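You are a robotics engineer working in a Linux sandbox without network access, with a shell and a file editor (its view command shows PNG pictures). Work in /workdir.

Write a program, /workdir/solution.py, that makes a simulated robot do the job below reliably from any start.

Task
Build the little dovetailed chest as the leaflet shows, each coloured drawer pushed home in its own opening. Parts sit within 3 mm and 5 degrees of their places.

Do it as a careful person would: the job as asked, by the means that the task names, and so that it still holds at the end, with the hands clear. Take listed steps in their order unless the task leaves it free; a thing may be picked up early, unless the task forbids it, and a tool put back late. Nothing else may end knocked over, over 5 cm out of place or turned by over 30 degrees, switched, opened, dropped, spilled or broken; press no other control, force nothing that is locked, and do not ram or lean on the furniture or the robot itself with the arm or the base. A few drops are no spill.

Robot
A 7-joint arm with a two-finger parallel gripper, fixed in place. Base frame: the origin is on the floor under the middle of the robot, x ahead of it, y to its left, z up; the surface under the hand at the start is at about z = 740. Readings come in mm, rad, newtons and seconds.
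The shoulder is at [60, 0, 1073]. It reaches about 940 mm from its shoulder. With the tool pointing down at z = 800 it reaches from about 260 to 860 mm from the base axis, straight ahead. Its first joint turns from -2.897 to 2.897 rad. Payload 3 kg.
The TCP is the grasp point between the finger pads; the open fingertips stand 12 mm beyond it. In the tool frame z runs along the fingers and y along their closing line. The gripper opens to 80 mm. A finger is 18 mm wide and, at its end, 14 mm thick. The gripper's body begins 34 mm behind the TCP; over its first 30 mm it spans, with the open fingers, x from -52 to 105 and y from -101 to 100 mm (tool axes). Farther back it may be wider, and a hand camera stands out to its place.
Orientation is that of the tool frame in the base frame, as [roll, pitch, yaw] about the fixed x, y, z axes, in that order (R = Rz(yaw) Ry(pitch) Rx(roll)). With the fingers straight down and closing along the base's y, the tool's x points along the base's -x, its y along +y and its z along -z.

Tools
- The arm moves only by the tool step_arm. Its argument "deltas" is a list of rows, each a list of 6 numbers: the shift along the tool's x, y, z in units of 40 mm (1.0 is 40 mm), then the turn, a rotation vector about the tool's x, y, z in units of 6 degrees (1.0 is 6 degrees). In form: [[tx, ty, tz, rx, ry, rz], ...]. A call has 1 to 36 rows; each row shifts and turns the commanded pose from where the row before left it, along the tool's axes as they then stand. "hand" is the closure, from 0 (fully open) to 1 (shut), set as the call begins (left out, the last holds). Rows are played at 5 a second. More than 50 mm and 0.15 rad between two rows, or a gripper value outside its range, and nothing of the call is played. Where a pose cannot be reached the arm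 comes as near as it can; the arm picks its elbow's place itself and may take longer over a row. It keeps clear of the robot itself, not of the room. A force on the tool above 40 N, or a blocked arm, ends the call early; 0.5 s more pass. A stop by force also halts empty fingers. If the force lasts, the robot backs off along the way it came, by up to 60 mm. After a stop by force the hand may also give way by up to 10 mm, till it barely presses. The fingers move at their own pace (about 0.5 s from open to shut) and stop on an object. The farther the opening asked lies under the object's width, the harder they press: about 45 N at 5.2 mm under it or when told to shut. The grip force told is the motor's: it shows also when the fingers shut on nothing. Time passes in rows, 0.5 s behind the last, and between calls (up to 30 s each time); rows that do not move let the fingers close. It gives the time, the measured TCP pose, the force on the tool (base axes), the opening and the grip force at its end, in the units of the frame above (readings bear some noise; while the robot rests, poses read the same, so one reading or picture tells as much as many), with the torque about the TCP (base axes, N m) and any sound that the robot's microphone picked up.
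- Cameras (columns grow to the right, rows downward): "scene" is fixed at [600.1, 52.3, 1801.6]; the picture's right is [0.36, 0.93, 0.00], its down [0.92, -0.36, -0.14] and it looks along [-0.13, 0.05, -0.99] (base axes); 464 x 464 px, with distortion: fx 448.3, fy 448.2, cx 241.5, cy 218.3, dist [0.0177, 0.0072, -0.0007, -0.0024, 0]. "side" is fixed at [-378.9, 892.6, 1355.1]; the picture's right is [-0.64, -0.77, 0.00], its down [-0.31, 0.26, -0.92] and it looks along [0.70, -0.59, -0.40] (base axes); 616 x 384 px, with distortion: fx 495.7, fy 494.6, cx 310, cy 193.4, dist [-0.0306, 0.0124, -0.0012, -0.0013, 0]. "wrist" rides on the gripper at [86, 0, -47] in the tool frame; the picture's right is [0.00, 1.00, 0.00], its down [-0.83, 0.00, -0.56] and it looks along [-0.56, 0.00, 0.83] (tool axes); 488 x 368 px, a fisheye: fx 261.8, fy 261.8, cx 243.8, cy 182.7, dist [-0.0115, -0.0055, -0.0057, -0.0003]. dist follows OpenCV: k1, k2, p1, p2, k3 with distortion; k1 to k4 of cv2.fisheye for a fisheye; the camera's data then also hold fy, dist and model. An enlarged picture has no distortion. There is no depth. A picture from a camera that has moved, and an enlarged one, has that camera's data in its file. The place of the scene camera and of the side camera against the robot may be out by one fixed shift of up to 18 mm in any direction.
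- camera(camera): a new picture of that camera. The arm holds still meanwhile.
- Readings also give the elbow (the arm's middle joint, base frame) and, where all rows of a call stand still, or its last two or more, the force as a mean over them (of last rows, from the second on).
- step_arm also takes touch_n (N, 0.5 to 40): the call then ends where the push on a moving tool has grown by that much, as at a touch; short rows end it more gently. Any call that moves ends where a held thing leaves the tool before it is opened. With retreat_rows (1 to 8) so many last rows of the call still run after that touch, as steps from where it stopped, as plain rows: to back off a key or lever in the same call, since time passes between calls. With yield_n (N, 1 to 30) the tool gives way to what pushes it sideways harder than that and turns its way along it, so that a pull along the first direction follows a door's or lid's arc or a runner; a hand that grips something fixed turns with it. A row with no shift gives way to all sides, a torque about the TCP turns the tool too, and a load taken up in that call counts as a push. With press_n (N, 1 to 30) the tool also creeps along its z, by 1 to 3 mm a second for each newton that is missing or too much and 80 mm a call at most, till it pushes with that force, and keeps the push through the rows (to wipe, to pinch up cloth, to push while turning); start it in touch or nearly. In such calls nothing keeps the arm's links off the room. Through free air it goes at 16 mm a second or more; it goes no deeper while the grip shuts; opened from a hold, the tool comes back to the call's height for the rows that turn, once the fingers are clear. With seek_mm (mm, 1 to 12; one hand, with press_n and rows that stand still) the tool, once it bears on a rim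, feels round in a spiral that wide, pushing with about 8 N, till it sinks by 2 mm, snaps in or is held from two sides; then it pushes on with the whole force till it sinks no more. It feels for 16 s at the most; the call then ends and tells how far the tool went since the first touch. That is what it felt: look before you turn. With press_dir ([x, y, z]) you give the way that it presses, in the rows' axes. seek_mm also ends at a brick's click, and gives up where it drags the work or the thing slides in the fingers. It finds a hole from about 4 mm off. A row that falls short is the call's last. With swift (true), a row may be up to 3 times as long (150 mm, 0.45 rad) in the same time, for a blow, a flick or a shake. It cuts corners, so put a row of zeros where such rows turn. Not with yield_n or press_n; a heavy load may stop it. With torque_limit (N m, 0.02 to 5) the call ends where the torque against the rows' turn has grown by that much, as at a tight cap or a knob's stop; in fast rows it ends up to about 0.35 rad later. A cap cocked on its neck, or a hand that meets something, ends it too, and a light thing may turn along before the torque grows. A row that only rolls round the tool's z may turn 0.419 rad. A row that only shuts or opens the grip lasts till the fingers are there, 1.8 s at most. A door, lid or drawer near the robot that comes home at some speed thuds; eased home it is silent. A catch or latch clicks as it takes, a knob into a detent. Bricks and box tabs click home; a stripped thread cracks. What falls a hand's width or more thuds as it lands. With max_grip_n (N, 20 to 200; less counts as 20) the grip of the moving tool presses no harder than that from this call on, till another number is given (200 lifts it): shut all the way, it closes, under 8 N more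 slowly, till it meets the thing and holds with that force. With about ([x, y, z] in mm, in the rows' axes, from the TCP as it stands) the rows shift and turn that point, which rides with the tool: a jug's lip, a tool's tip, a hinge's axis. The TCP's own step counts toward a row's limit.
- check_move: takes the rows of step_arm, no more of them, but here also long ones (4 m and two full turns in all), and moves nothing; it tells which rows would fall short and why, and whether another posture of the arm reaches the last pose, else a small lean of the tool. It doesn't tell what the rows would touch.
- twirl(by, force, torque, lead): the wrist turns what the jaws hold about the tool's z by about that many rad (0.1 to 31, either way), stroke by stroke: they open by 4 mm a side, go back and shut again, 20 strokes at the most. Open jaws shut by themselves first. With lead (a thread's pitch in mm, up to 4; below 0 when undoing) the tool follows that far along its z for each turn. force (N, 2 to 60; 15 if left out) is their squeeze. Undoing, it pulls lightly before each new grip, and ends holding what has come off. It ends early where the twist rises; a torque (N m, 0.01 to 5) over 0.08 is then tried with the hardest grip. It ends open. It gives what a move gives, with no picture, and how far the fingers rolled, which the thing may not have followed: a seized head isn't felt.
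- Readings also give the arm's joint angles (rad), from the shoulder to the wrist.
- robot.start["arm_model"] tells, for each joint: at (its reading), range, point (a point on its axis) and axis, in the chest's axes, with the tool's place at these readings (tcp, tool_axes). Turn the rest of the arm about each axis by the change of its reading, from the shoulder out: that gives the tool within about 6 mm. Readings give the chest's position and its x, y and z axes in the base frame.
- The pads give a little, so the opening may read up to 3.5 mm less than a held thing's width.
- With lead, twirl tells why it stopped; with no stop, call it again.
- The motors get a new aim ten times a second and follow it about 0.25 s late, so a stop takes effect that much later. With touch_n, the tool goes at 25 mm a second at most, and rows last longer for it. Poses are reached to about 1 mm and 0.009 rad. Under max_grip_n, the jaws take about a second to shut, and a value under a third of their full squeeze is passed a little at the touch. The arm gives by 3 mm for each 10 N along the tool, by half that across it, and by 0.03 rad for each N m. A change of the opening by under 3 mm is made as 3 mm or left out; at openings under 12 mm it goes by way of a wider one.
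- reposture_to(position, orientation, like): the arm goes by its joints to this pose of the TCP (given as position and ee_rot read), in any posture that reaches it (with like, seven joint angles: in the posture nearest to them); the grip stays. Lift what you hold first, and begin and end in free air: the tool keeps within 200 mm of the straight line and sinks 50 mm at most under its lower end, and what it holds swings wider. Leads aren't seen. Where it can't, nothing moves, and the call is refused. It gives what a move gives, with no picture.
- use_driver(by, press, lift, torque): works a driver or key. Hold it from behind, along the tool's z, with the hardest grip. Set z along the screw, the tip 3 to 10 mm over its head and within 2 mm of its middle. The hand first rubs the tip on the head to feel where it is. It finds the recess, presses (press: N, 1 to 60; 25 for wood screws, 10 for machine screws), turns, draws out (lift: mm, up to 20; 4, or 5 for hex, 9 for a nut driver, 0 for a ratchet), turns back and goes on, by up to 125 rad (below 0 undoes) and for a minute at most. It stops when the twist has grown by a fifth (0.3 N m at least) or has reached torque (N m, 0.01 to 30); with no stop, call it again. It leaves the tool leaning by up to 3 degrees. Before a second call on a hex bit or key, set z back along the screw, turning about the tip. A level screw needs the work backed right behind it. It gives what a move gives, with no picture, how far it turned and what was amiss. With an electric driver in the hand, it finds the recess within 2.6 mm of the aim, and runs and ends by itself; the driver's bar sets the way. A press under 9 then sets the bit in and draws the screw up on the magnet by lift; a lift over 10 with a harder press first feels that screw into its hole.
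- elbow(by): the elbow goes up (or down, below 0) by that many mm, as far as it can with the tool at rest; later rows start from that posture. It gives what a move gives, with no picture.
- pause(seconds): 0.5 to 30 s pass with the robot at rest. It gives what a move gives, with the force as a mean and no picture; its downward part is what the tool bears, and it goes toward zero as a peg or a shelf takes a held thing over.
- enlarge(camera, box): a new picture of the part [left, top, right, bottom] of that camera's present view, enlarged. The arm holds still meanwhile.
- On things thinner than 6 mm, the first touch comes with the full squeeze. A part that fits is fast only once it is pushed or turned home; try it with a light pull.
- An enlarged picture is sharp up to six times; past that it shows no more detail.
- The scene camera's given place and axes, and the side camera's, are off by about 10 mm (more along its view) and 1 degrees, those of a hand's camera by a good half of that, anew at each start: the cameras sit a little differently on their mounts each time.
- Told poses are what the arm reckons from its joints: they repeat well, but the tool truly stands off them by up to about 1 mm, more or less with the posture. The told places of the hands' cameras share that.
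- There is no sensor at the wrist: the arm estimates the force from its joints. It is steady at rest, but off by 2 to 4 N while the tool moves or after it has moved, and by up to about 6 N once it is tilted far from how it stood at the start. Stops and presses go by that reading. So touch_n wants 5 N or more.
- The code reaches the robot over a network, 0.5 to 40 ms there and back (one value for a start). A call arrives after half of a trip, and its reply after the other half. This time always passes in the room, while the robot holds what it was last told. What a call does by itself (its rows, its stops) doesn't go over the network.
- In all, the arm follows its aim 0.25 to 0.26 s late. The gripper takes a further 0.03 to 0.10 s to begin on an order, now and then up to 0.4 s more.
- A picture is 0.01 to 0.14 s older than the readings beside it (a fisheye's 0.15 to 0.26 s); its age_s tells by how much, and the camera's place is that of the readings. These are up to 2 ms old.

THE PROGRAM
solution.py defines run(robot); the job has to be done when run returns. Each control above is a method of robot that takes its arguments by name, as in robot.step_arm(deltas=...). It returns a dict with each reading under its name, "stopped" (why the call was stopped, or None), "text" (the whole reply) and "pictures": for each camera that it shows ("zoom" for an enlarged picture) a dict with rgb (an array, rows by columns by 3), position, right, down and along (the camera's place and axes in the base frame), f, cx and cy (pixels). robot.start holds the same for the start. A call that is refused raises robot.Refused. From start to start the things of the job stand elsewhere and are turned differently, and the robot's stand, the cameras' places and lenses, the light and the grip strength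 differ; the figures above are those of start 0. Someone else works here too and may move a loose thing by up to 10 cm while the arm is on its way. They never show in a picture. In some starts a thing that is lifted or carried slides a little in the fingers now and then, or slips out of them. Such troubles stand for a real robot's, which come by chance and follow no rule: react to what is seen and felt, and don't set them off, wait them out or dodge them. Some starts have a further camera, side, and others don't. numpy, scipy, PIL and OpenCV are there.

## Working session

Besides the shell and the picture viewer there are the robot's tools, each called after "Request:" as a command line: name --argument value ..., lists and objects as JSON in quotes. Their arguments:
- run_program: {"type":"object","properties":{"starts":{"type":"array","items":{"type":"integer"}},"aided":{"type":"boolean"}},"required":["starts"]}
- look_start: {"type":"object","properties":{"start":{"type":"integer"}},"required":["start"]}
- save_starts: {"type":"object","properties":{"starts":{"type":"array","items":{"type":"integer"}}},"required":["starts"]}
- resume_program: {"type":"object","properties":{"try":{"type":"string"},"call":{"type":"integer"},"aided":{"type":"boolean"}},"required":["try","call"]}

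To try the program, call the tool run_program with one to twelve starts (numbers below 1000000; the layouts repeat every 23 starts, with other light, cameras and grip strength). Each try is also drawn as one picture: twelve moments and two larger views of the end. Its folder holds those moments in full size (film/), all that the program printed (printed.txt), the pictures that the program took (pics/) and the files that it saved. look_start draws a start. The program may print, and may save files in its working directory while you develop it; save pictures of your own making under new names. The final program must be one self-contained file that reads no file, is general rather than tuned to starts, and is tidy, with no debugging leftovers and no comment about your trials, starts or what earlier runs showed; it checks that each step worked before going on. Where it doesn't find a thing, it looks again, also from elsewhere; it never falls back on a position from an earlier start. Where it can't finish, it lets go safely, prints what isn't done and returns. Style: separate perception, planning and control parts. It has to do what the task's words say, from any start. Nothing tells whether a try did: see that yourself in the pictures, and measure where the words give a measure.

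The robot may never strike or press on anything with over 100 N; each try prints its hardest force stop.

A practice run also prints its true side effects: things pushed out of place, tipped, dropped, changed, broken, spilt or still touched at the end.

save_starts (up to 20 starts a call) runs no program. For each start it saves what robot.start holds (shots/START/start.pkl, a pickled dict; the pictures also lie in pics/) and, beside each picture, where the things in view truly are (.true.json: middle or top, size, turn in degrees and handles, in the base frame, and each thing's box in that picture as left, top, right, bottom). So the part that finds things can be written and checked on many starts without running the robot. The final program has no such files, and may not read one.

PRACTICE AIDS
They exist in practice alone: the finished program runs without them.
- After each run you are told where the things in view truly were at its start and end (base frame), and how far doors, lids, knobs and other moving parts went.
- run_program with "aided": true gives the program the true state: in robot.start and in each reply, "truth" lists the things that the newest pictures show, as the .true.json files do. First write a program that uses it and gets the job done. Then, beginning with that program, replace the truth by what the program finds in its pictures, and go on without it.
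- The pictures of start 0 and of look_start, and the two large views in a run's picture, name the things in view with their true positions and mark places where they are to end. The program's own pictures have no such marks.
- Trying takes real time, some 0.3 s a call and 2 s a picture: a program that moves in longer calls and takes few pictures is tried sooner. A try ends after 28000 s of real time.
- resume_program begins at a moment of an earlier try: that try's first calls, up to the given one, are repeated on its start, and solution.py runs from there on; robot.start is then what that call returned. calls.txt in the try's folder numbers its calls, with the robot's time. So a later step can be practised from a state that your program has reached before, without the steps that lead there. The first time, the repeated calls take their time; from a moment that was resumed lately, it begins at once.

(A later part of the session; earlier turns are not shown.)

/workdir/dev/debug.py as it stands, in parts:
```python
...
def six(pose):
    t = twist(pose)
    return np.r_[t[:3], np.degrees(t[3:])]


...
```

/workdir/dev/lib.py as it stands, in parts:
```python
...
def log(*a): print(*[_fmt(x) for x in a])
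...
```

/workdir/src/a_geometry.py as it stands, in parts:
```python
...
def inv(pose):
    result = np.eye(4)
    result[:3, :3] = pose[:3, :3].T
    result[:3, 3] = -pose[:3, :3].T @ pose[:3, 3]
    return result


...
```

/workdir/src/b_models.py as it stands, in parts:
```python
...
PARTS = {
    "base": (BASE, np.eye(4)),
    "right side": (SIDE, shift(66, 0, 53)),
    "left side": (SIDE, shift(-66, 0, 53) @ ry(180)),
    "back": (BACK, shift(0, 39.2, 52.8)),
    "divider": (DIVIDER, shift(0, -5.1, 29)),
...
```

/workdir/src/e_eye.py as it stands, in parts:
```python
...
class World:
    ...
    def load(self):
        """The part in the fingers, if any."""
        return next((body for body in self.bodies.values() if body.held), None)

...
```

View /workdir/v/m.png

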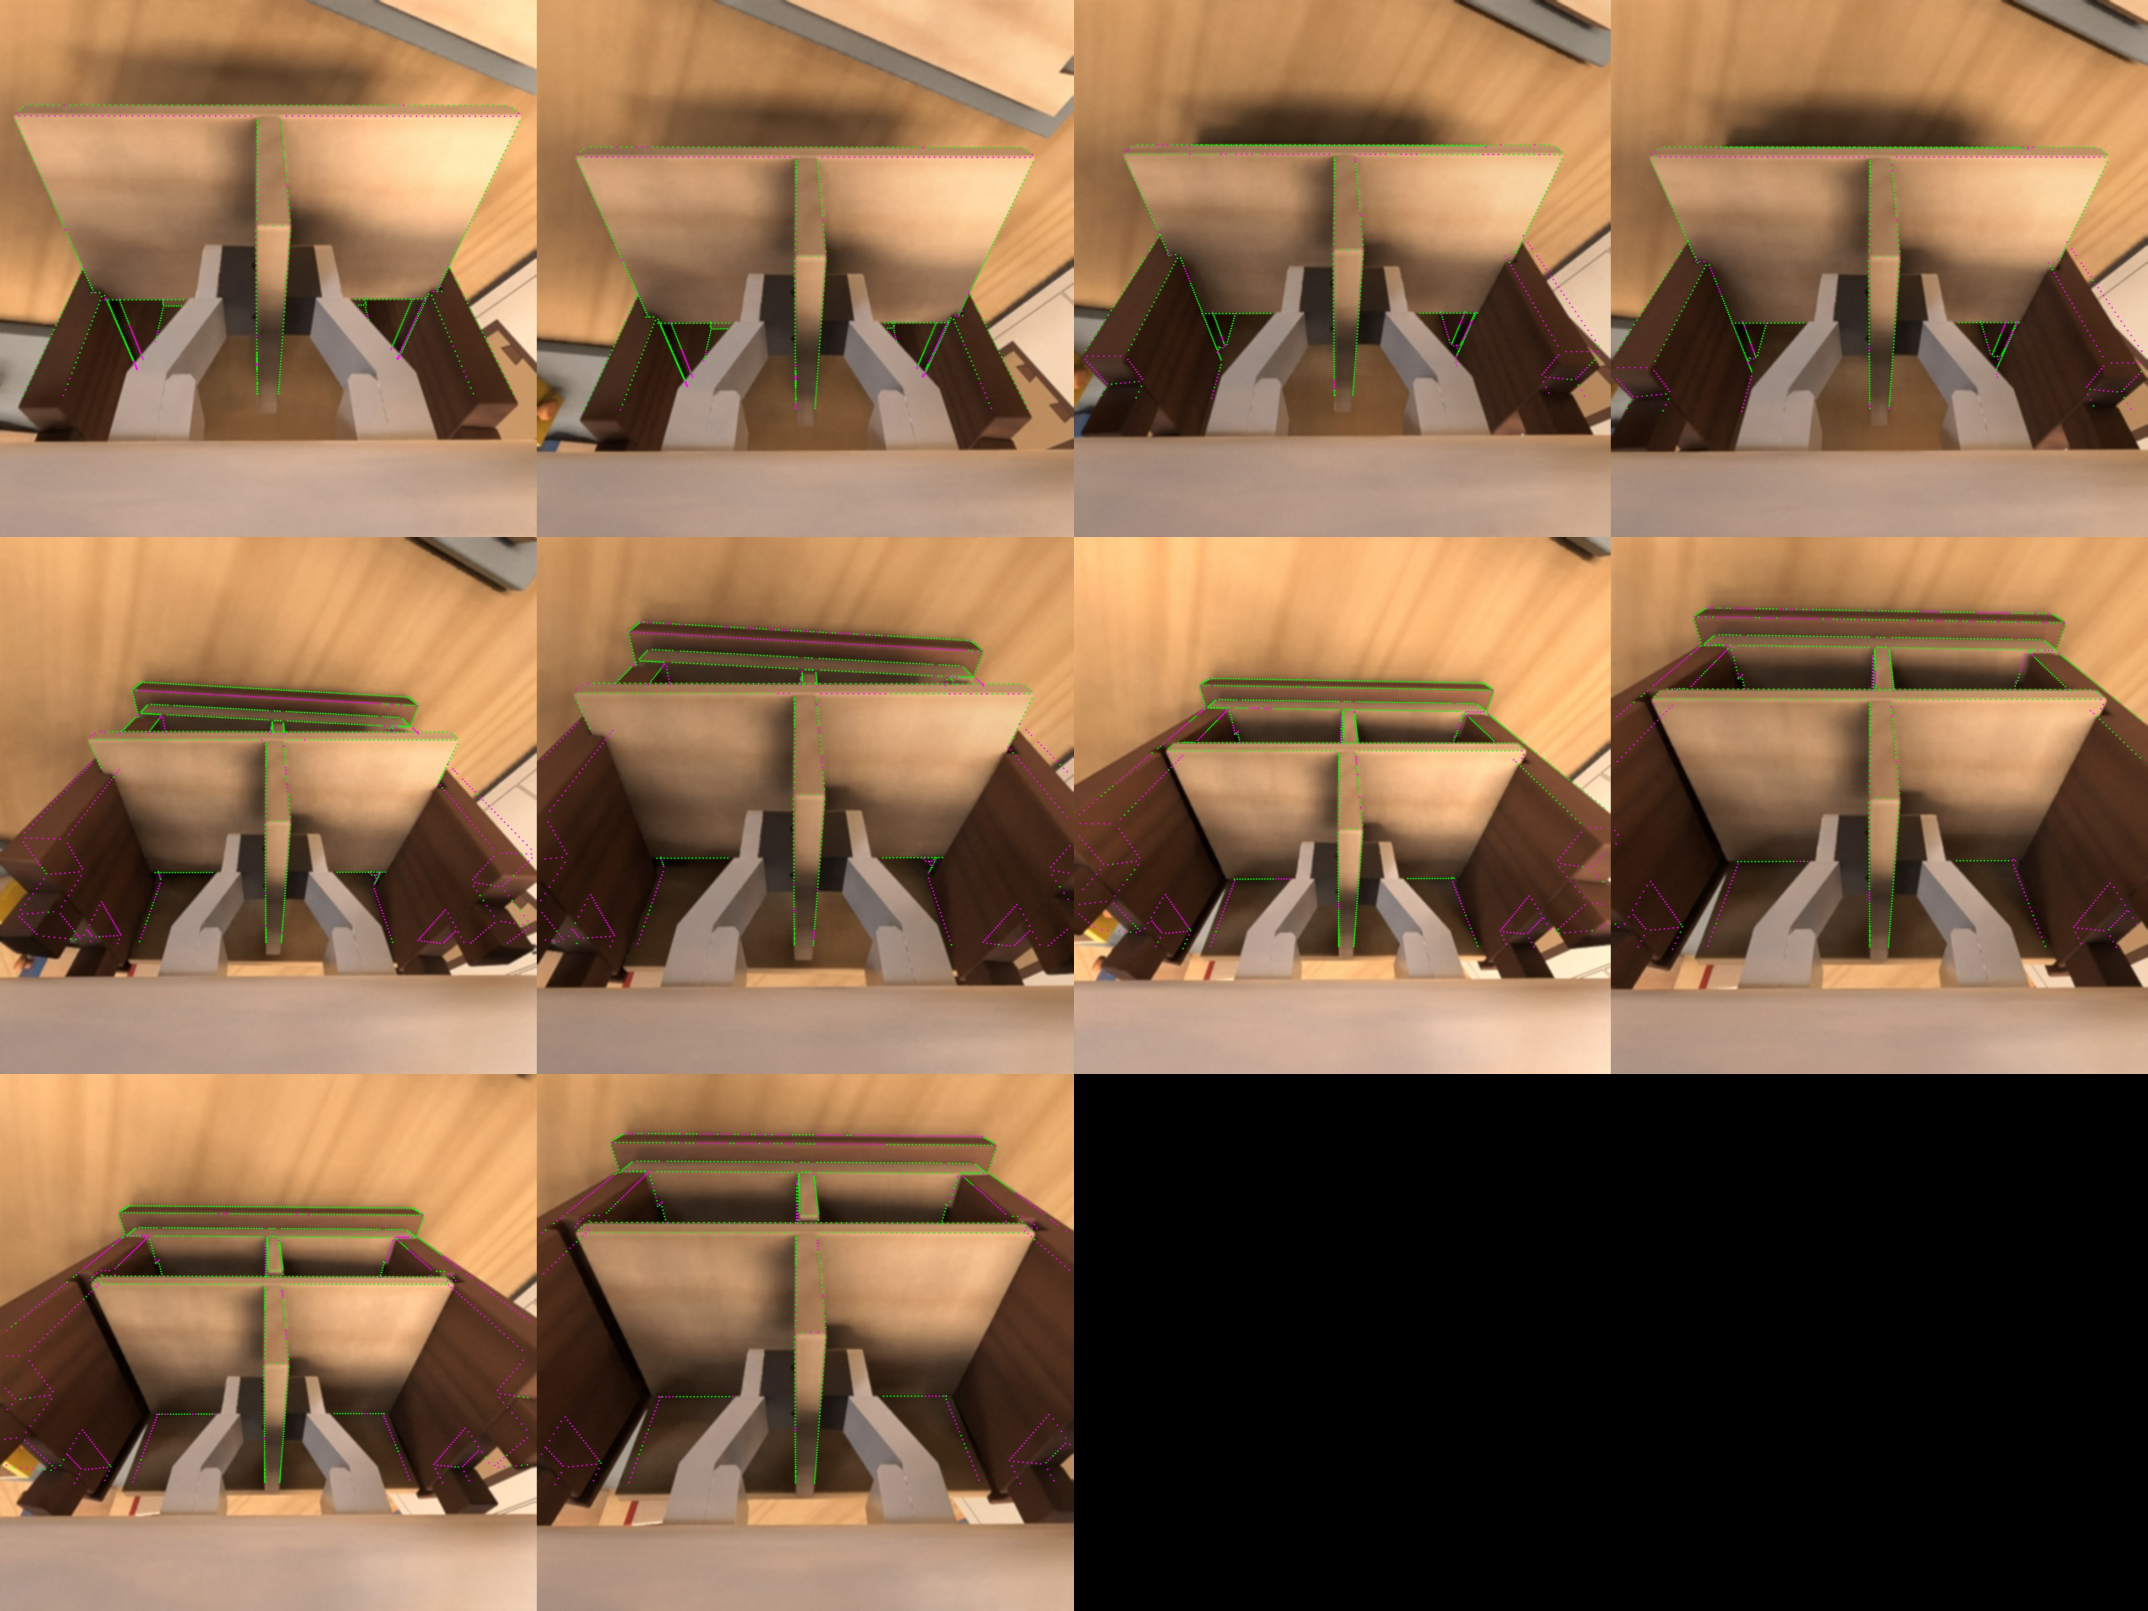

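```bash
cd /workdir && sed -n '1,400p' src/h_planning.py
```

```text
# ======================================================================================
# Planning: room, grasps and ways
# ======================================================================================

# Gaps wider than this all count alike.
FAR = 40.0
# How far before its goal a carried part halts, and the empty hand.
STANDOFF, BACKOFF = 25.0, 45.0
# The cosine of the most that the fingers may lean from the plumb line.
STEEP = 0.45
# How much nearer to its limits than planned the arm may go.
SLACK = 0.07


def distance_between(first, first_pose, second, second_pose):
    """The gap between two volumes (never too large, FAR at the most)."""
    least = FAR
    if np.linalg.norm(first_pose[:3, 3] - second_pose[:3, 3]) < first.radius + second.radius + FAR:
        relative = inv(second_pose) @ first_pose
        for one, other, pose in ((first, second, relative), (second, first, inv(relative))):
            points = moved(pose, one.wire)
            points = points[((points > other.low - least) & (points < other.high + least)).all(1)]
            if len(points):
                least = min(least, other.distance(points).min())
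    return least


def room_for(volume, pose, obstacles):
    """The gap between a volume and the nearest obstacle."""
    return min([FAR] + [distance_between(volume, pose, body.shape, body.pose) for body in obstacles])


def is_over(points, board):
    return (abs(moved(inv(board.pose), points)[:, :2]) < board.shape.high[:2] - 3).all()


def hand_room(tool, gap, obstacles):
    hand = hand_volume(round(gap))
    return min(room_for(hand, tool, obstacles), lowest(hand, tool) - TABLE)


def is_free(tools, gap, obstacles, margin):
    return all(hand_room(tool, gap, obstacles) > margin for tool in tools)


def backed(tool, distance=BACKOFF):
    return tool @ shift(0, 0, -distance)


def lifted(tool, height):
    return shift(0, 0, height) @ tool


@dataclass(frozen=True, eq=False)
class Grasp:
    tool: np.ndarray      # in the part's frame
    width: float
    cost: float
    low: bool = False     # whether the fingertips go almost down to the bench
    weak: bool = False    # whether it only serves to carry a flat part, not to stand it up

    @property
    def opening(self):
        return min(self.width + 14, 80)

    @property
    def tight(self):
        return self.width > 76


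def _pinches(width, closing, points, leans):
    """Grasps at these points (with their costs) that close along an axis and lean about it."""
    axes = {"x": rz(90), "y": np.eye(4), "z": rx(90)}[closing]
    return [Grasp(shift(*point[:3]) @ axes @ tool_down(0, lean) @ rz(flip), width, point[3] + abs(lean) / 10)
            for point, lean, flip in itertools.product(points, leans, (0, 180))]


def _edge_grasps(shape, stance, width, holds, weak=False):
    """Grasps by the edges of the shape as it lies flat in this stance.

    Each hold gives the place along x, the lean, the fingertips' height over the underside, and the cost.
    """
    grasps, fingers = [], Volume(finger_solids(width))
    for (x, lean, clear, cost), flip in itertools.product(holds, (0, 180)):
        tool = shift(x) @ tool_down(0, lean) @ rz(flip)
        tool = lifted(tool, lowest(shape, stance) + clear - lowest(fingers, tool))
        grasps.append(Grasp(inv(stance) @ tool, width, cost, low=clear > 0, weak=weak))
    return grasps


def _usable(shape, grasps, turns):
    """The grasps that keep the open hand off the part, in all its turns, the best first."""
    def is_clear(grasp):
        hand, need = hand_volume(round(grasp.opening) + 6 * grasp.tight), 1.0 if grasp.low else 1.8
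        return all(distance_between(hand, backed(grasp.tool, d), shape, np.eye(4)) > need for d in (0, 15))

    kept = [grasp for grasp in grasps if is_clear(grasp)]
    kept = [replace(grasp, tool=turn @ grasp.tool) for grasp in kept for turn in turns]
    return sorted(kept, key=lambda grasp: grasp.cost)


@lru_cache(maxsize=None)
def grasps_of(shape):
    """The ways to hold the upright shape."""
    fan, turns = (0, 10, -10, 20, -20, 30, -30), shape.symmetries
    if shape is SIDE:
        points = [(0, 0, 26, 0), (0, 0, 32, 1.5), *((0, y, 28, 2) for y in (-20, 20)),
                  *((0, y, 28, 3) for y in (-35, 35))]
        grasps, turns = _pinches(12, "x", points, fan), [np.eye(4), rx(180)]
    elif shape is BACK:
        grasps = _pinches(6, "y", [(0, 0, 26, 0), (-25, 0, 26, 2), (25, 0, 26, 2)], fan)
    elif shape is DIVIDER:
        points = [(0, -37, 12, 0), (0, -33, 12, 0.2), (0, -41, 11, 1.2)]
        grasps = [g for g in _pinches(6, "x", points, (37, 42, 50, 58)) if g.tool[1, 0] > 0]
        grasps += _pinches(6, "x", [(0, 0, 8, 0)], fan)
    elif shape is SHELF:
        grasps = _pinches(6, "x", [(0, 0, 8, 0), (0, -20, 8, 2)], fan[:5])
    elif shape is TOP:
        grasps = _pinches(14, "y", [(0, 0, 9.5, 0), (0, 0, 12, 0.5)], fan[:5])
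    else:
        grasps = [replace(g, cost=abs(tilt_of(g.tool) - 18) / 10)
                  for g in _pinches(56, "x", [(0, -23, 11, 0)], (18, 24, 12, 6))]
        grasps += _pinches(56, "x", [(0, 0, 8, 1)], fan[:5]) + _pinches(4, "y", [(0, 46, 11, 3)], fan)
    return _usable(shape, grasps, turns)


@lru_cache(maxsize=None)
def spare_grasps_of(shape):
    """Further grasps, that only serve to turn over or to shift a part that has fallen."""
    def all_round(width, closing, points):
        grasps = _pinches(width, closing, [(*point, 0) for point in points], range(-165, 181, 15))
        return [replace(grasp, cost=3.0) for grasp in grasps]

    def along_edge(spots):
        leans = (45, -45, 37, -37, 30, -30, 15, -15, 0)
        return [(x, lean, clear, cost + clear) for x, cost in spots for lean in leans for clear in (1.0, 2.5)]

    def at_pins(holds):
        return [(end * x, end * lean, clear, 1.0 + rank / 2)
                for rank, (x, lean, clear) in enumerate(holds) for end in (-1, 1)]

    if shape is SIDE:
        grasps = all_round(12, "x", [(0, y, z) for y in (-32, 0, 32) for z in (-29, 0, 29) if y or z])
        # The pins are widest at the inner face, so with that face down the fingers must reach below it.
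        grasps += _edge_grasps(shape, ry(90), 62, at_pins([(55, -45, 1), (57, -37, 1), (56, -30, 1), (51, 0, 1),
                                                           (50.5, 30, 1), (54.5, -45, 2.5), (51, 0, 2.5)]))
        grasps += _edge_grasps(shape, ry(-90), 62, at_pins([(57.5, -45, -12), (57, -37, -12), (55.5, -30, -12),
                                                            (52, 0, -6), (52, 0, -3)]))
        grasps += _edge_grasps(shape, ry(-90), 62, at_pins([(50.2, 30, 1), (51, 37, 1), (50.2, 22, 1)]), weak=True)
    elif shape is BACK:
        grasps = all_round(6, "y", [(48, 0, 0), (48, 0, 25), (25, 0, 26), (57, 0, 0), (57, 0, 32)])
        # The fingers open too little to leave it standing free.
        grasps += _edge_grasps(shape, rx(90), 79.6, along_edge([(45, 0), (25, 0.5), (0, 1)]), weak=True)
    elif shape is DIVIDER:
        grasps = all_round(6, "x", [(0, 28, 0), (0, 28, 8), (0, 28, -8), (0, 0, 8), (0, 0, -8)])
        grasps += _edge_grasps(shape, rz(90) @ ry(90), 41.2, along_edge([(-22, 0), (0, 0.5), (22, 0)]))
    elif shape is SHELF:
        grasps = all_round(6, "x", [(0, 0, 8), (0, 28, 8)])
        grasps += all_round(6, "z", [(x, y, -18.3) for x, y in ((50, 0), (50, 28), (50, -28))])
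    elif shape is TOP:
        grasps = all_round(14, "y", [(0, 0, 13), (18, 0, 13)]) + all_round(56, "x", [(0, 0, 13)])
        grasps += all_round(12, "z", [(x, y, -11.5) for x, y in ((50, 0), (50, 32), (50, -32))])
    else:
        grasps = all_round(56, "x", [(0, y, z) for y in (-22, 7, 36) for z in (-6, 0, 6)])
        grasps += all_round(36, "z", [(x, y, 0) for x in (-22, 22) for y in (-26, 7, 40)])
        grasps += all_round(4, "x", [(x, 9, 11) for x in (-26, 26)])
    return _usable(shape, grasps, shape.symmetries)


@dataclass(frozen=True)
class Joint:
    """How a part goes into the chest: along `way` (in the base's frame) by `depth`.

    `tips` are the ends of its leading edge, from the middle of the seated part.
    """
    way: tuple
    depth: float
    tips: tuple

    def out(self, distance):
        """The shift that takes a seated part this far back out."""
        return frame(-distance * np.array(self.way, float))

    def distance_out(self, pose, seat):
        return (seat - pose)[:3, 3] @ self.way


DOWN, INWARD = (0, 0, -1), (0, 1, 0)
JOINTS = {
    SIDE: Joint(DOWN, 11.7, ((0, -22, -51.7), (0, 22, -51.7))),
    BACK: Joint(DOWN, 80.0, ((-62, 0, -39.8), (62, 0, -39.8))),
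    DIVIDER: Joint(DOWN, 4.6, ((0, -35, -20.6), (0, 35, -20.6))),
    SHELF: Joint(INWARD, 81.8, ((-62, 40.9, -18.3), (62, 40.9, -18.3))),
    TOP: Joint(DOWN, 11.7, ((-66, 0, -17.5), (66, 0, -17.5))),
    DRAWER: Joint(INWARD, 82.0, ((-28, 48, -18), (28, 48, 18))),
}
# The parts to the left and to the right between which a part goes.
NEIGHBOURS = {
    "back": ("left side", "right side"), "shelf": ("left side", "right side"),
    "top": ("left side", "right side"), "red": ("left side", "divider"),
    "yellow": ("divider", "right side"), "blue": ("left side", "shelf"), "green": ("shelf", "right side"),
}
# Poses, in the base's frame, that let a firm grasp get at a part that has lain flat:
# the side lies over the base's rim, the back leans on the narrow end of a side.
PROPS = {
    SIDE: [rz(turn) @ shift(-out, 0, 19) @ rz(end) @ ry(-90)
           for turn, out in ((0, 42), (180, 42), (90, 24), (270, 24)) for end in (0, 180)],
    BACK: [rz(turn) @ shift(x, 65.6, 48.7) @ rz(-90) @ ry(-70) @ rx(90) @ twin
           for turn in (0, 180) for x in (-66, 66) for twin in BACK.symmetries],
}
# How far from its place (mm), and how much askew (degrees), a part may seem and count as home.
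HOME, ASKEW = 1.5, 3.0
# How far a drawer may stand out when it is let go, and still be held by its opening.
MOST_OUT = 60.0
# What it costs to set a part down for a new grasp, and to move the chest once more.
STAGING_COST, RESITING_COST = 2.5, 6.0


def seat_of(name, world):
    """A part's place in the base's frame, allowing for the play of its neighbours."""
    shape, seat = PARTS[name]
    if name not in NEIGHBOURS:
        return seat
    joint = JOINTS[shape]
    mouths = moved(joint.out(joint.depth), seat[:3, 3] + joint.tips)
    left, right = (moved(world[other].local @ inv(PARTS[other][1]), mouth) - mouth
                   for other, mouth in zip(NEIGHBOURS[name], mouths))
    x, y, _ = (left + right) / 2
    if joint.way == INWARD:
        return shift(x) @ seat
    turn = np.degrees((right - left)[1] / (mouths[1] - mouths[0])[0])
    return shift(x, y) @ about(seat[:3, 3], rz(turn)) @ seat


def is_home(part):
    seat = PARTS[part.name][1]
    return JOINTS[part.shape].distance_out(part.local, seat) < HOME and gap_between(seat, part.local)[1] < ASKEW


def parts_before(name):
    """The chest as it stands, at the origin, when this part is due."""
    names = list(PARTS)[:max(3, list(PARTS).index(name))]
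    return [Body(other, *PARTS[other]) for other in names if other != name]


def clears_chest(name, tool, gap, margin):
    hand = hand_volume(round(gap))
    return room_for(hand, tool, parts_before(name)) > margin and lowest(hand, tool) > BASE.low[2] + 5


@lru_cache(maxsize=None)
def release_gap(name, grasp):
    """How far from home the part is let go to keep the hand off the chest; None if that fails."""
    shape, seat = PARTS[name]
    joint, tool = JOINTS[shape], seat @ grasp.tool
    if tool[2, 2] > -STEEP or (joint.way == INWARD and tool[1, 0] > 0):
        return None
    for short in np.arange(20, MOST_OUT + 1, 2.0) if shape is DRAWER else [0.0]:
        tools = [joint.out(d) @ tool for d in np.linspace(short, joint.depth, 4)]
        tools += [backed(tools[0], d) for d in (20, BACKOFF)]
        if all(clears_chest(name, t, grasp.opening, 3.5 if short else 2.0) for t in tools):
            return short
    return None


@lru_cache(maxsize=None)
def fitting_grasps(name):
    """The grasps with which the part can be put into the chest, even if it droops a little in them."""
    gaps = ((grasp, release_gap(name, grasp)) for grasp in grasps_of(PARTS[name][0]))
    return [grasp for grasp, gap in gaps if gap is not None and gap <= MOST_OUT - 6]


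@lru_cache(maxsize=None)
def pushes_of(name):
    """Tool poses, in the base's frame, with the shut fingers on the front of a drawer or shelf that is home."""
    shape, seat = PARTS[name]
    front = frame(moved(seat, (0, -48, -2) if shape is DRAWER else (0, -41, 9)))
    tools = [front @ tool_down(90, lean) @ shift(9, 0, -12) for lean in (20, 15, 24, 28, 33)]
    tools += [front @ tool_down(90, lean) @ shift(9, 0, -12) @ rz(180) for lean in (34, 42)]
    return [tool for tool in tools if clears_chest(name, tool, 0, 2.5)]


def picking_poses(tool):
    return [tool, lifted(tool, 30), backed(tool, 20), backed(tool)]


def effort(grasp, *poses):
    """A grasp's cost, with that of the lean it takes to hold the part at these poses."""
    return grasp.cost + max(tilt_of(pose @ grasp.tool) for pose in poses) / 10


def has_room(pose, grasp, obstacles, spare=0.0):
    """Whether the hand can come to a part at this pose, and leave with it."""
    tool, margin = pose @ grasp.tool, 2.5 + spare / 2
    poses = picking_poses(lifted(tool, (margin - 0.5) * grasp.low))
    return tool[2, 2] < -STEEP and is_free(poses, grasp.opening, obstacles, margin)


@lru_cache(maxsize=None)
def stages_of(name):
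    """The part's stances, first those from which it is fitted with the fewest changes of grasp.

    With each come the grasps that can set the part down so, and those that lead on from there.
    """
    shape, stages = PARTS[name][0], []
    grasps = [grasp for grasp in grasps_of(shape) + spare_grasps_of(shape) if not grasp.weak]
    rests = [on_bench(shape, stance @ turn) for stance in shape.stances for turn in shape.symmetries]
    left = [(rest, [g for g in grasps if has_room(rest, g, (), 6.0)]) for rest in rests]
    useful = set(fitting_grasps(name))
    while level := [(rest, allowed) for rest, allowed in left if useful.intersection(allowed)]:
        stages += [(rest, set(allowed), [g for g in allowed if g in useful]) for rest, allowed in level]
        left = [(rest, allowed) for rest, allowed in left if not useful.intersection(allowed)]
        useful = useful.union(*(allowed for _, allowed in level))
    return stages


def handiest_twin(body):
    """Of the body's poses that look the same, the one that is nearest to being fitted."""
    ups = np.array([rest[2, :3] for rest, _, _ in stages_of(body.name)])
    return min((body.pose @ turn for turn in body.shape.symmetries),
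               key=lambda pose: np.argmax((ups @ pose[2, :3]).round(3)))


def in_joint(name, pose, reach):
    """The twin of a pose (in the base's frame) that has the part's leading edge in its joint, or None.

    The edge may be out of the joint by up to `reach`.
    """
    shape, seat = PARTS[name]
    joint = JOINTS[shape]
    edge = seat[:3, 3] + np.mean(joint.tips, axis=0)
    for twin in (pose @ turn for turn in shape.symmetries):
        miss = edge - moved(twin @ inv(seat), edge)
        out, aside = miss @ joint.way, np.linalg.norm(np.cross(miss, joint.way))
        if -3 < out < joint.depth + reach and aside < 6 and gap_between(seat, twin)[1] < 15:
            return twin
    return None


class Planner:
    """Chooses grasps, the chest's place, places to look from, and ways through the air."""

    def __init__(self, kinematics, world):
        self.arm, self.world = kinematics, world
        self.shunned = set()    # grasps that have just failed
        self.random = np.random.default_rng(0)

    def reaches(self, poses, spare=0.0):
        """Whether the arm can go through these poses in one posture."""
        joints = self.arm.posture(poses[0])
        for pose in poses[1:]:
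            if joints is None or self.arm.margin(joints) <= spare:
                return False
            joints = self.arm.follow(joints, pose)
        return joints is not None and self.arm.margin(joints) > spare and self.arm.posture(poses[-1]) is not None

    def run_length(self, tools, gap, obstacles):
        """Through how many of these poses the hand can go in one stroke."""
        joints = self.arm.posture(tools[0])
        for count, tool in enumerate(tools):
            joints = None if joints is None else self.arm.follow(joints, tool)
            if joints is None or self.arm.margin(joints) <= 0 or hand_room(tool, gap, obstacles) < 6:
                return count
        return len(tools)

    def can_pick(self, body, grasp, obstacles, spare=0.0):
        return ((spare > 0 or grasp not in self.shunned) and has_room(body.pose, grasp, obstacles, spare)
                and self.reaches(picking_poses(body.pose @ grasp.tool), spare / 100))

    def picks_of(self, body, obstacles):
        """The grasps that can pick the body up and lead on from there, the plain ones first."""
        useful = set().union(*(allowed for _, allowed, _ in stages_of(body.name)))
        return (grasp for grasp in grasps_of(body.shape) + spare_grasps_of(body.shape)
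                if (grasp.weak or grasp in useful) and self.can_pick(body, grasp, obstacles))

    def can_insert(self, name, grasp, base, obstacles, spare=0.0):
        shape, seat = PARTS[name]
        joint, short = JOINTS[shape], release_gap(name, grasp)
        if short is None:
            return False
        parts = [base @ joint.out(d) @ seat for d in np.linspace(joint.depth + STANDOFF, short, 3)]
        poses = [part @ grasp.tool for part in parts]
        poses.append(backed(poses[-1]))
        return (all(room_for(shape, part, obstacles) > 3 + spare for part in parts)
                and is_free(poses, grasp.opening, obstacles, 4 + spare) and self.reaches(poses, spare / 100))

    def push_for(self, name, base, obstacles, spare=0.0):
        """A pose from `pushes_of` with which the arm can push the drawer in, or None."""
        for tool in pushes_of(name):
            poses = [base @ shift(0, -d, 0) @ tool for d in (0, 35, 70)]
            poses.append(lifted(poses[-1], 30))
            if is_free(poses, 0, obstacles, 4 + spare) and self.reaches(poses, spare / 100):
                return tool
        return None

    def grasp_for(self, body, joints):
        """The best grasp that serves both to pick the body up and to put it in its place."""
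        world, found = self.world, []
```

```bash
cd /workdir && grep -n "def is_home" -A22 src/*.py | cut -d- -f3- ; grep -n "def in_joint" -A18 src/*.py | cut -d- -f3-; sed -n '/^BASE = /,$p' src/b_models.py | head -120; grep -h "inspect divider" runs/04[2-9]*/log.txt | sed 's/.*divider//' | tr -d '[]' | awk '{h=$3+($4<0?-$4:$4)*0.7; printf "%.1f ", h}'
```

```text
src/h_planning.py:237:def is_home(part):
    seat = PARTS[part.name][1]
    return JOINTS[part.shape].distance_out(part.local, seat) < HOME and gap_between(seat, part.local)[1] < ASKEW


def parts_before(name):
    """The chest as it stands, at the origin, when this part is due."""
    names = list(PARTS)[:max(3, list(PARTS).index(name))]
    return [Body(other, *PARTS[other]) for other in names if other != name]


def clears_chest(name, tool, gap, margin):
    hand = hand_volume(round(gap))
    return room_for(hand, tool, parts_before(name)) > margin and lowest(hand, tool) > BASE.low[2] + 5


@lru_cache(maxsize=None)
def release_gap(name, grasp):
    """How far from home the part is let go to keep the hand off the chest; None if that fails."""
    shape, seat = PARTS[name]
    joint, tool = JOINTS[shape], seat @ grasp.tool
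    if tool[2, 2] > -STEEP or (joint.way == INWARD and tool[1, 0] > 0):
        return None
src/h_planning.py:326:def in_joint(name, pose, reach):
    """The twin of a pose (in the base's frame) that has the part's leading edge in its joint, or None.

    The edge may be out of the joint by up to `reach`.
    """
    shape, seat = PARTS[name]
    joint = JOINTS[shape]
    edge = seat[:3, 3] + np.mean(joint.tips, axis=0)
    for twin in (pose @ turn for turn in shape.symmetries):
        miss = edge - moved(twin @ inv(seat), edge)
        out, aside = miss @ joint.way, np.linalg.norm(np.cross(miss, joint.way))
        if -3 < out < joint.depth + reach and aside < 6 and gap_between(seat, twin)[1] < 15:
            return twin
    return None


class Planner:
    """Chooses grasps, the chest's place, places to look from, and ways through the air."""

-0.5 0.6 0.4 0.7 0.4 -0.4 -0.4 -0.5 0.7 -0.3 0.9 -0.4 0.2 -0.4 -0.5 -0.2 -0.4 0.9 -0.4 -0.1 -0.6 0.4 -0.4 0.9 -0.5 -0.6 0.8 -0.5 0.5 -0.6 -0.4 -0.7 -0.5 -0.7 0.7 -0.5 -0.6 -0.7 -0.4 0.8 -0.5 0.0 0.6 -0.6 -0.0 -0.6 1.0 2.2 -0.5 -0.6 -0.1 -0.5 -0.3 1.3 -0.1 -0.5 
```

```bash
cd /workdir && sed -n '400,440p' src/h_planning.py; grep -n "^PARTS" -A16 src/b_models.py | cut -d- -f2-; grep -n "^SIDE\b\|^BASE\b\|^DIVIDER\|^SHELF" -A7 src/b_models.py | cut -d- -f2- | head -50; grep -H "inspect divider" runs/04[2-9]*/log.txt | sed 's/log.txt.*divider//' | tr -d '[]' | awk '{h=$4+($5<0?-$5:$5)*0.7; if (h>0.55) print}' ; grep -h "grasp divider" runs/04[2-9]*/log.txt | sed 's/.*divider//' | sort | uniq -c; cat dev/lib.py | head -50
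```

```text
        world, found = self.world, []
        base, obstacles = world["base"].pose, world.others(body, *world.chest)
        for grasp in fitting_grasps(body.name):
            if found and grasp.cost > found[0][1].cost + 0.3:
                break
            if self.can_pick(body, grasp, world.others(body)) and self.can_insert(body.name, grasp, base, obstacles):
                tools = body.pose @ grasp.tool, base @ PARTS[body.name][1] @ grasp.tool
                rolls = [joints, *(self.arm.posture(tool) for tool in tools)]
                found.append((abs(np.diff([r[6] for r in rolls if r is not None])).sum(), grasp))
        return min(found, key=lambda entry: entry[0])[1] if found else None

    def sliding_way(self, site):
        """Poses through which the chest can slide and turn to `site`, or None."""
        start, obstacles = self.world["base"].pose, self.world.others(*self.world.chest)
        need = min(8.0, room_for(BASE, start, obstacles) - 0.5)
        step = site[:3, 3] - start[:3, 3]
        turn = wrapped(heading(site[:, 0]) - heading(start[:, 0]))
        slides = np.linspace(0, 1, 2 + int(np.linalg.norm(step) / 10))
        for angle, when in itertools.product((turn, turn - 360 * np.sign(turn)), (1.0, 0.5, 0.0)):
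            turns = np.linspace(0, angle, 2 + int(abs(angle) / 6))
            stages = ([(s, 0) for s in slides if s < when] + [(when, t) for t in turns]
                      + [(s, angle) for s in slides if s > when])
            way = [frame(s * step) @ start @ rz(t) for s, t in stages]
            if all(room_for(BASE, pose, obstacles) > need for pose in way):
                return way
        return None

    def on_known_bench(self):
        """A test of whether points lie among the things that stand on the bench."""
        known = [o for o in self.world.others() if o.name in FIXTURES or o.name == "base"]
        sides = ConvexHull(np.vstack([moved(o.pose, o.shape.corners)[:, :2] for o in known])).equations
        return lambda points: (points[:, :2] @ sides[:, :2].T + sides[:, 2]).max() < 25

    def strain(self, spot):
        """How far a spot is outside the ring in which the arm works easily."""
        reach = np.linalg.norm((spot - self.arm.shoulder)[:2])
        return max(0, reach - 700, 380 - reach)

    def resting_places(self, body, stance, keep_off=()):
        """Free poses on the bench for the body in this stance, the handiest first."""
        shape, base, others = body.shape, self.world["base"].pose, self.world.others(body)
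261:PARTS = {
    "base": (BASE, np.eye(4)),
    "right side": (SIDE, shift(66, 0, 53)),
    "left side": (SIDE, shift(-66, 0, 53) @ ry(180)),
    "back": (BACK, shift(0, 39.2, 52.8)),
    "divider": (DIVIDER, shift(0, -5.1, 29)),
    "shelf": (SHELF, shift(0, -5.1, 71.1)),
    "top": (TOP, shift(0, 0, 110.5)),
    "red": (DRAWER, shift(-31.5, -11.6, 31)),
    "yellow": (DRAWER, shift(31.5, -11.6, 31)),
    "blue": (DRAWER, shift(-31.5, -11.6, 73.8)),
    "green": (DRAWER, shift(31.5, -11.6, 73.8)),
}
DRAWERS = ("red", "yellow", "blue", "green")
# The low rails that hold the thin parts upright on their board.
RACKS = {SIDE: Volume([block(-11, 11, -38, 38, 0, 10)]), BACK: Volume([block(-42, 42, -8, 8, 0, 10)]),
         DIVIDER: Volume([block(-8, 8, -26, 26, 0, 5)])}
255:BASE, SIDE, BACK, DIVIDER = _base(), _side(), _back(), _divider()
256:SHELF, TOP, DRAWER = _shelf(), _top(), _drawer()
FIXTURES = {"leaflet": _leaflet(), "carcase board": _board(250, 300), "drawer board": _board(210, 270)}

# Each part's shape and its place in the finished chest, in the frame of the base:
# x to the right and y to the back as seen from the front, z up.
PARTS = {
    "base": (BASE, np.eye(4)),
    "right side": (SIDE, shift(66, 0, 53)),
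runs/042_start101/ -0.13  0.3   0.39  0.29  0.11  0.01
runs/042_start103/  0.02  0.06  0.34  0.57 -0.23  0.2 
runs/042_start110/  0.05  0.06  0.04  0.92  0.25 -0.06
runs/043_start108/ -0.1   0.16  0.32  0.81  0.22 -0.13
runs/043_start117/  0.23 -0.02  0.81  0.13  0.06 -0.11
runs/045_start15077/  0.04  0.02  0.64  0.42  0.22 -0.06
runs/046_start15077/ -0.12  0.03  0.45  0.54 -0.15  0.05
runs/046_start50018/  0.01  0.24  0.65 -0.01  0.16 -0.21
runs/048_start50011/ -0.01  0.33  0.47  0.47 -0.06  0.04
runs/048_start60002/  0.09  0.07  0.15  0.71 -0.5  -0.15
runs/048_start60006/ -0.2  -0.06  0.71  0.38  0.11  0.18
runs/049_start50014/  0.11 -0.02  1.08  1.6  -0.15 -0.07
runs/049_start70015/  0.14 -0.24  1.17 -0.15 -0.48 -0.08
     48  4.20 [  0. -37.  12.] 42.00
      7  4.90 [  0. -41.  11.] 37.00
      2  5.00 [  0. -37.  12.] 50.00
import glob,sys,pickle,json,time
sys.path.insert(0,'/workdir')
for _f in sorted(glob.glob('/workdir/src/[a-s]_*.py')):
    exec(compile(open(_f).read(),_f,'exec'))
from tr import truth
from mont import mont
np.set_printoptions(precision=2,suppress=True,linewidth=170)
def start_of(s): return pickle.load(open(f'/workdir/shots/{s}/start.pkl','rb'))
NAMES={'chest base':'base','chest back panel':'back','chest divider':'divider','chest shelf':'shelf','chest top':'top','red brad drawer':'red','yellow brad drawer':'yellow','blue brad drawer':'blue','green brad drawer':'green','chest leaflet':'leaflet'}
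def true_bodies(things):
    out={}
    for t in things:
        n=NAMES.get(t['name'],t['name']);P=shift(*t['centre'])@rz(t['yaw'])
        if n=='chest side':
            n='left side' if t['tilt']>90 else 'right side'
            if t['tilt']>90: P=P@rx(180)
        if n=='carcase board': P[2,3]=745.5
        out[n]=Body(n,PARTS[n][0] if n in PARTS else FIXTURES[n],P);out[n].tilt=t['tilt']%180
    return out
def told_mount(pic,tool):
    C=frame(pic['position']);C[:3,:3]=Rotation.from_matrix(np.array([pic['right'],pic['down'],pic['along']]).T).as_matrix()
    return inv(tool)@C
def survey_of(s):
    st,L=pickle.load(open(glob.glob(f'/workdir/runs/01[23]_start{s}/survey.pkl')[0],'rb'))
    m=Node(told_mount(L[0][1],L[0][0]),(5,5,5,.7,.7,.7))
    return st,[View(z,P,80,m) for P,z in L],m
SURVEYS=list(range(18))+[19,21]
def overlay(view,bodies,others=(),k=2):
    im=cv2.resize(np.clip(view.image,0,255).astype(np.uint8)[...,::-1],None,fx=k,fy=k,interpolation=cv2.INTER_CUBIC)
    for b in bodies:
        P=view.pose_of(b);c=view.open_edges(b.shape,P);c=c[view.shows(moved(P,b.shape.edge_points[c]),[o for o in (*bodies,*others) if o is not b])]
        if not len(c): continue
        pts,px,al=view.lines(b.shape,P,c);o,s,n=view.nearest_edges(px,al,2,np.full(len(c),4.))
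        for u,oo,ss in zip(px,o,s): cv2.circle(im,tuple(((u*k+(k-1)/2)*16).astype(int)),10,(0,255,0) if ss>.3 and abs(oo)<1 else (255,0,255),-1,cv2.LINE_AA,4)
    return im
def plan_view(bodies,K,extra=(),k=.6):
    im=np.full((int(1000*k),int(1500*k),3),255,np.uint8)
    px=lambda p:(np.c_[750-p[:,1],1000-p[:,0]]*k).astype(np.int32)
    cv2.circle(im,tuple(px(K.shoulder[None])[0]),8,(0,0,0),-1)
    col={'red':(0,0,255),'yellow':(0,200,255),'blue':(255,0,0),'green':(0,160,0)}
    for b in bodies:
        for so in b.shape.solids: cv2.polylines(im,[cv2.convexHull(px(moved(b.pose,so.corners)))],True,col.get(b.name,(90,90,90)),1)
        cv2.putText(im,b.name[:5],tuple(px(b.pose[None,:3,3])[0]),0,.35,(0,0,0))
    for v,P in extra:
        for so in v.solids: cv2.polylines(im,[cv2.convexHull(px(moved(P,so.corners)))],True,(255,0,255),1)
    return im
_src=open('/workdir/dev/debug.py').read()
exec(_src[:_src.index('class Counted')]+_src[_src.index('def snapshot'):_src.index('RESUME = None')])
def log(*a): print(*[_fmt(x) for x in a])
def show(*a): pass
```

```bash
cd /workdir && sed -n '50,80p' dev/lib.py; sed -n '/^def _base/,/^def _shelf/p' src/b_models.py; cat > /tmp/a.py <<'E'
exec(open('dev/lib.py').read())
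import re
rows=[]
for run in sorted(glob.glob('runs/04[2-9]_*')):
    try: L=open(run+'/log.txt').read().splitlines()
    except: continue
    ix=[i for i,l in enumerate(L) if 'grip shelf' in l]; jx=[i for i,l in enumerate(L) if 'inspect shelf' in l]
    if not ix or not jx: continue
    i=max(k for k in ix if k<jx[0]); seg=L[i:jx[0]]
    call=int(L[i][1:].split()[0])
    cks=[int(f[-7:-4]) for f in glob.glob(run+'/ck*.pkl')]; cks=[c for c in cks if c<=call]
    if not cks: continue
    st=pickle.load(open(run+'/ck%03d.pkl'%max(cks),'rb')); B={b[0]:b[1] for b in st['bodies']}
    d=six(inv(PARTS['divider'][1])@B['divider']); bk=six(inv(PARTS['back'][1])@B['back'])
    P=[np.array(re.findall(r'\[([^\]]*)\]',l)[1].split(),float) for l in seg if ' watch ' in l]
    F=[np.linalg.norm(np.array(re.findall(r'\[([^\]]*)\]',l)[1].split(),float)[:2]) for l in seg if ' slide ' in l]
    rows.append((d[2]+abs(d[3])*.7,run[5:],d[[1,2,3]],bk[[1,3]],np.linalg.norm((P[-1]-P[0])[:2]).round(1),max(F).round(1)))
for r in sorted(rows,key=lambda r:r[0]): print("%.1f"%r[0],*r[1:])
E
python3 /tmp/a.py
```

```text
def show(*a): pass
class Stub: pass
def load_view(run,call):
    st=pickle.load(open(f'/workdir/runs/{run}/v{call:03d}.pkl','rb'));b=Stub();b.world=World();b.eye=Eye.__new__(Eye);b.eye.mount=Node(np.eye(4),(5,5,5,.7,.7,.7));restore(b,st)
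    v=View({**st['lens'],'rgb':cv2.imdecode(st['png'],1)[...,::-1]},st['tool'],round(st['gap']),b.eye.mount);v.call=call
    return v,b.world,b.eye
def calls_of(run): return sorted(int(f.split('/v')[-1][:-4]) for f in glob.glob(f'/workdir/runs/{run}/v[0-9]*.pkl'))
def load_ck(run,call):
    st=pickle.load(open(f'/workdir/runs/{run}/ck{call:03d}.pkl','rb'));b=Stub();b.world=World();b.eye=Eye.__new__(Eye);b.eye.mount=Node(np.eye(4),(5,5,5,.7,.7,.7));restore(b,st)
    b.planner=Planner(Kinematics(st['start'],b.world),b.world);return b
def case(run,call):
    v,w,e=load_view(run,call);b=Stub();b.world,b.eye,b.view=w,e,v
    b.planner=Planner(Kinematics(pickle.load(open(sorted(glob.glob(f'/workdir/runs/{run}/ck*'))[0],'rb'))['start'],w),w);return b
def _base():
    solids = [block(-80, 80, -54, 54, -13, 1, DARK),
              block(-59.6, -3.4, -46, 46, 1, 13), block(3.4, 59.6, -46, 46, 1, 13),
              block(-3.4, 3.4, -46, -40.5, 1, 13), block(-3.4, 3.4, 30.3, 46, 1, 13),
              block(-3.4, 3.4, -40.5, 30.3, 1, 8), *_tails(1, 13)]
    return Shape(solids, {DARK: 2.0}, lookalikes=[rz(180)])


def _side():
    """Its grooved inner face is at -x, the groove for the back panel at +y."""
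    solids = [block(-6, 6, -46, 35.8, -40, -3.4, DARK), block(-6, 6, -46, 35.8, 3.4, 40, DARK),
              block(-1, 6, -46, 35.8, -3.4, 3.4, DARK), block(-1, 6, 35.8, 42.6, -40, 40, DARK),
              block(-6, 6, 42.6, 46, -40, 40, DARK)]
    for y, s in itertools.product((-22, 22), (-1, 1)):
        outline = [(-6, y - 9), (6, y - 6.6), (6, y + 6.6), (-6, y + 9)]
        solids.append(Solid(outline, s * 40, s * 51.7, DARK))
    return Shape(solids, {DARK: 0.4}, lookalikes=[rx(180), ry(180), rz(180)],
                 stances=[rx(180), ry(90), ry(-90), rx(90), rx(-90)])


def _back():
    return Shape([block(-64.6, 64.6, -3, 3, -39.8, 39.8, PLY)], {PLY: 0.6},
                 [rx(180), ry(180), rz(180)], stances=[rx(90), ry(90)])


def _divider():
    solids = [block(-3, 3, -40.9, 40.9, -16, 20.6), block(-3, 3, -35, 35, -20.6, -16)]
    return Shape(solids, {LIGHT: 0.6}, [rz(180)], [rx(180)], [rx(180), rx(90), ry(90)])


def _shelf():
-0.7 046_start50017 [-0.03 -0.76  0.06] [0.17 0.02] 0.4 1.5
-0.7 046_start50015 [ 0.09 -1.02  0.47] [0.29 0.06] 0.8 1.6
-0.7 046_start50021 [ 0.27 -1.02  0.5 ] [0.39 0.08] 0.8 1.9
-0.6 046_start50020 [ 0.09 -0.76  0.18] [0.57 0.12] 0.6 4.4
-0.6 046_start50013 [ 0.12 -0.68  0.18] [ 0.35 -0.03] 0.5 5.3
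-0.6 043_start120 [-0.04 -1.    0.63] [0.35 0.15] 0.9 2.8
-0.6 045_start4812 [ 0.1  -0.62 -0.09] [0.54 0.08] 0.4 2.9
-0.5 049_start70003 [-0.16 -0.67  0.19] [0.31 0.05] 0.1 4.4
-0.5 042_start107 [-0.03 -0.61  0.1 ] [-0.03  0.09] 0.4 2.2
-0.5 048_start60005 [-0.1  -0.69  0.22] [0.49 0.01] 0.5 2.3
-0.5 042_start100 [-0.04 -0.82  0.42] [0.17 0.05] 0.7 4.7
-0.5 046_start50011 [ 0.19 -0.76  0.33] [0.58 0.09] 0.4 3.4
-0.5 048_start60003 [ 0.17 -0.67  0.21] [0.22 0.03] 1.0 4.9
-0.5 049_start70017 [ 0.06 -0.54  0.02] [0.36 0.06] 0.5 2.7
-0.5 046_start50019 [-0.11 -0.75  0.36] [0.48 0.1 ] 0.6 3.5
-0.5 045_start26340 [ 0.17 -0.51 -0.02] [0.34 0.05] 0.7 5.1
-0.5 043_start114 [ 0.05 -0.71  0.31] [0.3  0.07] 0.5 2.5
-0.4 042_start105 [ 0.05 -0.48 -0.05] [0.41 0.06] 0.5 1.4
-0.4 046_start50016 [ 0.08 -0.56  0.16] [0.4  0.05] 0.3 2.3
-0.4 042_start106 [ 0.11 -0.67  0.32] [0.45 0.09] 0.7 2.9
-0.4 045_start138456 [-0.07 -0.62  0.26] [-0.01  0.02] 0.4 1.8
-0.4 049_start70015 [-0.44 -0.52 -0.13] [0.33 0.02] 0.6 2.4
-0.4 043_start116 [ 0.12 -0.63  0.31] [0.48 0.07] 0.8 2.7
-0.4 048_start50019 [-0.17 -0.6   0.29] [0.48 0.07] 0.8 3.8
-0.4 049_start70012 [-0.05 -0.59  0.27] [0.04 0.01] 0.7 1.5
-0.4 043_start113 [-0.14 -0.46 -0.09] [0.31 0.04] 0.1 3.7
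-0.4 049_start70001 [-0.12 -0.76  0.53] [0.11 0.04] 0.3 2.4
-0.4 043_start109 [ 0.03 -0.64 -0.39] [0.56 0.03] 0.5 1.8
-0.4 046_start50014 [-0.14 -0.48 -0.18] [0.16 0.02] 1.1 2.3
-0.3 043_start118 [ 0.06 -0.48 -0.18] [0.04 0.12] 0.4 2.5
-0.3 049_start70013 [-0.1  -0.5   0.22] [0.29 0.02] 0.5 1.5
-0.3 042_start111 [ 0.24 -0.87  0.8 ] [0.58 0.03] 0.5 2.8
-0.3 048_start15077 [-0.11 -0.68  0.54] [0.34 0.04] 0.8 2.6
-0.2 049_start70016 [-0.15 -0.31 -0.2 ] [0.34 0.03] 0.4 4.0
-0.2 049_start70004 [ 0.1  -0.31 -0.22] [0.12 0.01] 0.7 3.3
-0.1 048_start60004 [ 0.05 -0.34 -0.28] [0.32 0.02] 0.5 4.7
-0.1 043_start115 [ 0.08 -0.34 -0.27] [ 0.06 -0.  ] 0.7 3.3
-0.1 048_start60001 [ 0.06 -0.43 -0.47] [0.42 0.06] 0.2 1.3
-0.1 043_start119 [ 0.12 -0.25 -0.24] [0.31 0.11] 0.1 3.4
0.2 043_start112 [-0.03 -0.13 -0.41] [0.23 0.12] 0.7 1.7
0.3 046_start50018 [0.22 0.3  0.04] [0.23 0.05] 2.5 2.9
0.4 042_start102 [0.16 0.12 0.36] [0.2 0.1] 0.6 2.0
0.4 048_start60002 [-0.12 -0.04  0.62] [0.32 0.08] 0.5 4.5
0.4 043_start121 [-0.    0.37  0.08] [0.24 0.03] 0.1 2.4
0.4 042_start104 [-0.01  0.03  0.6 ] [0.43 0.01] 0.6 3.9
0.5 046_start50012 [0.08 0.19 0.41] [0.27 0.05] 0.4 2.7
0.5 048_start60006 [-0.37  0.31  0.34] [0.33 0.03] 0.8 2.5
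0.6 042_start101 [0.3  0.39 0.29] [0.11 0.05] 0.2 3.0
0.6 048_start50011 [0.29 0.3  0.42] [0.55 0.08] 0.6 4.7
0.7 042_start110 [0.06 0.04 0.92] [0.17 0.11] 0.6 4.0
0.7 042_start103 [0.06 0.34 0.57] [0.15 0.01] 0.4 2.1
0.8 046_start15077 [0.03 0.45 0.54] [0.15 0.07] 0.2 2.9
0.9 043_start108 [0.16 0.32 0.81] [0.27 0.07] 0.5 3.2
0.9 043_start117 [-0.02  0.81  0.13] [0.4  0.04] 0.4 1.3
0.9 045_start15077 [0.02 0.64 0.42] [0.19 0.11] 0.2 3.3
2.4 049_start50014 [-0.04  1.18  1.77] [0.53 0.04] 11.0 7.1
```

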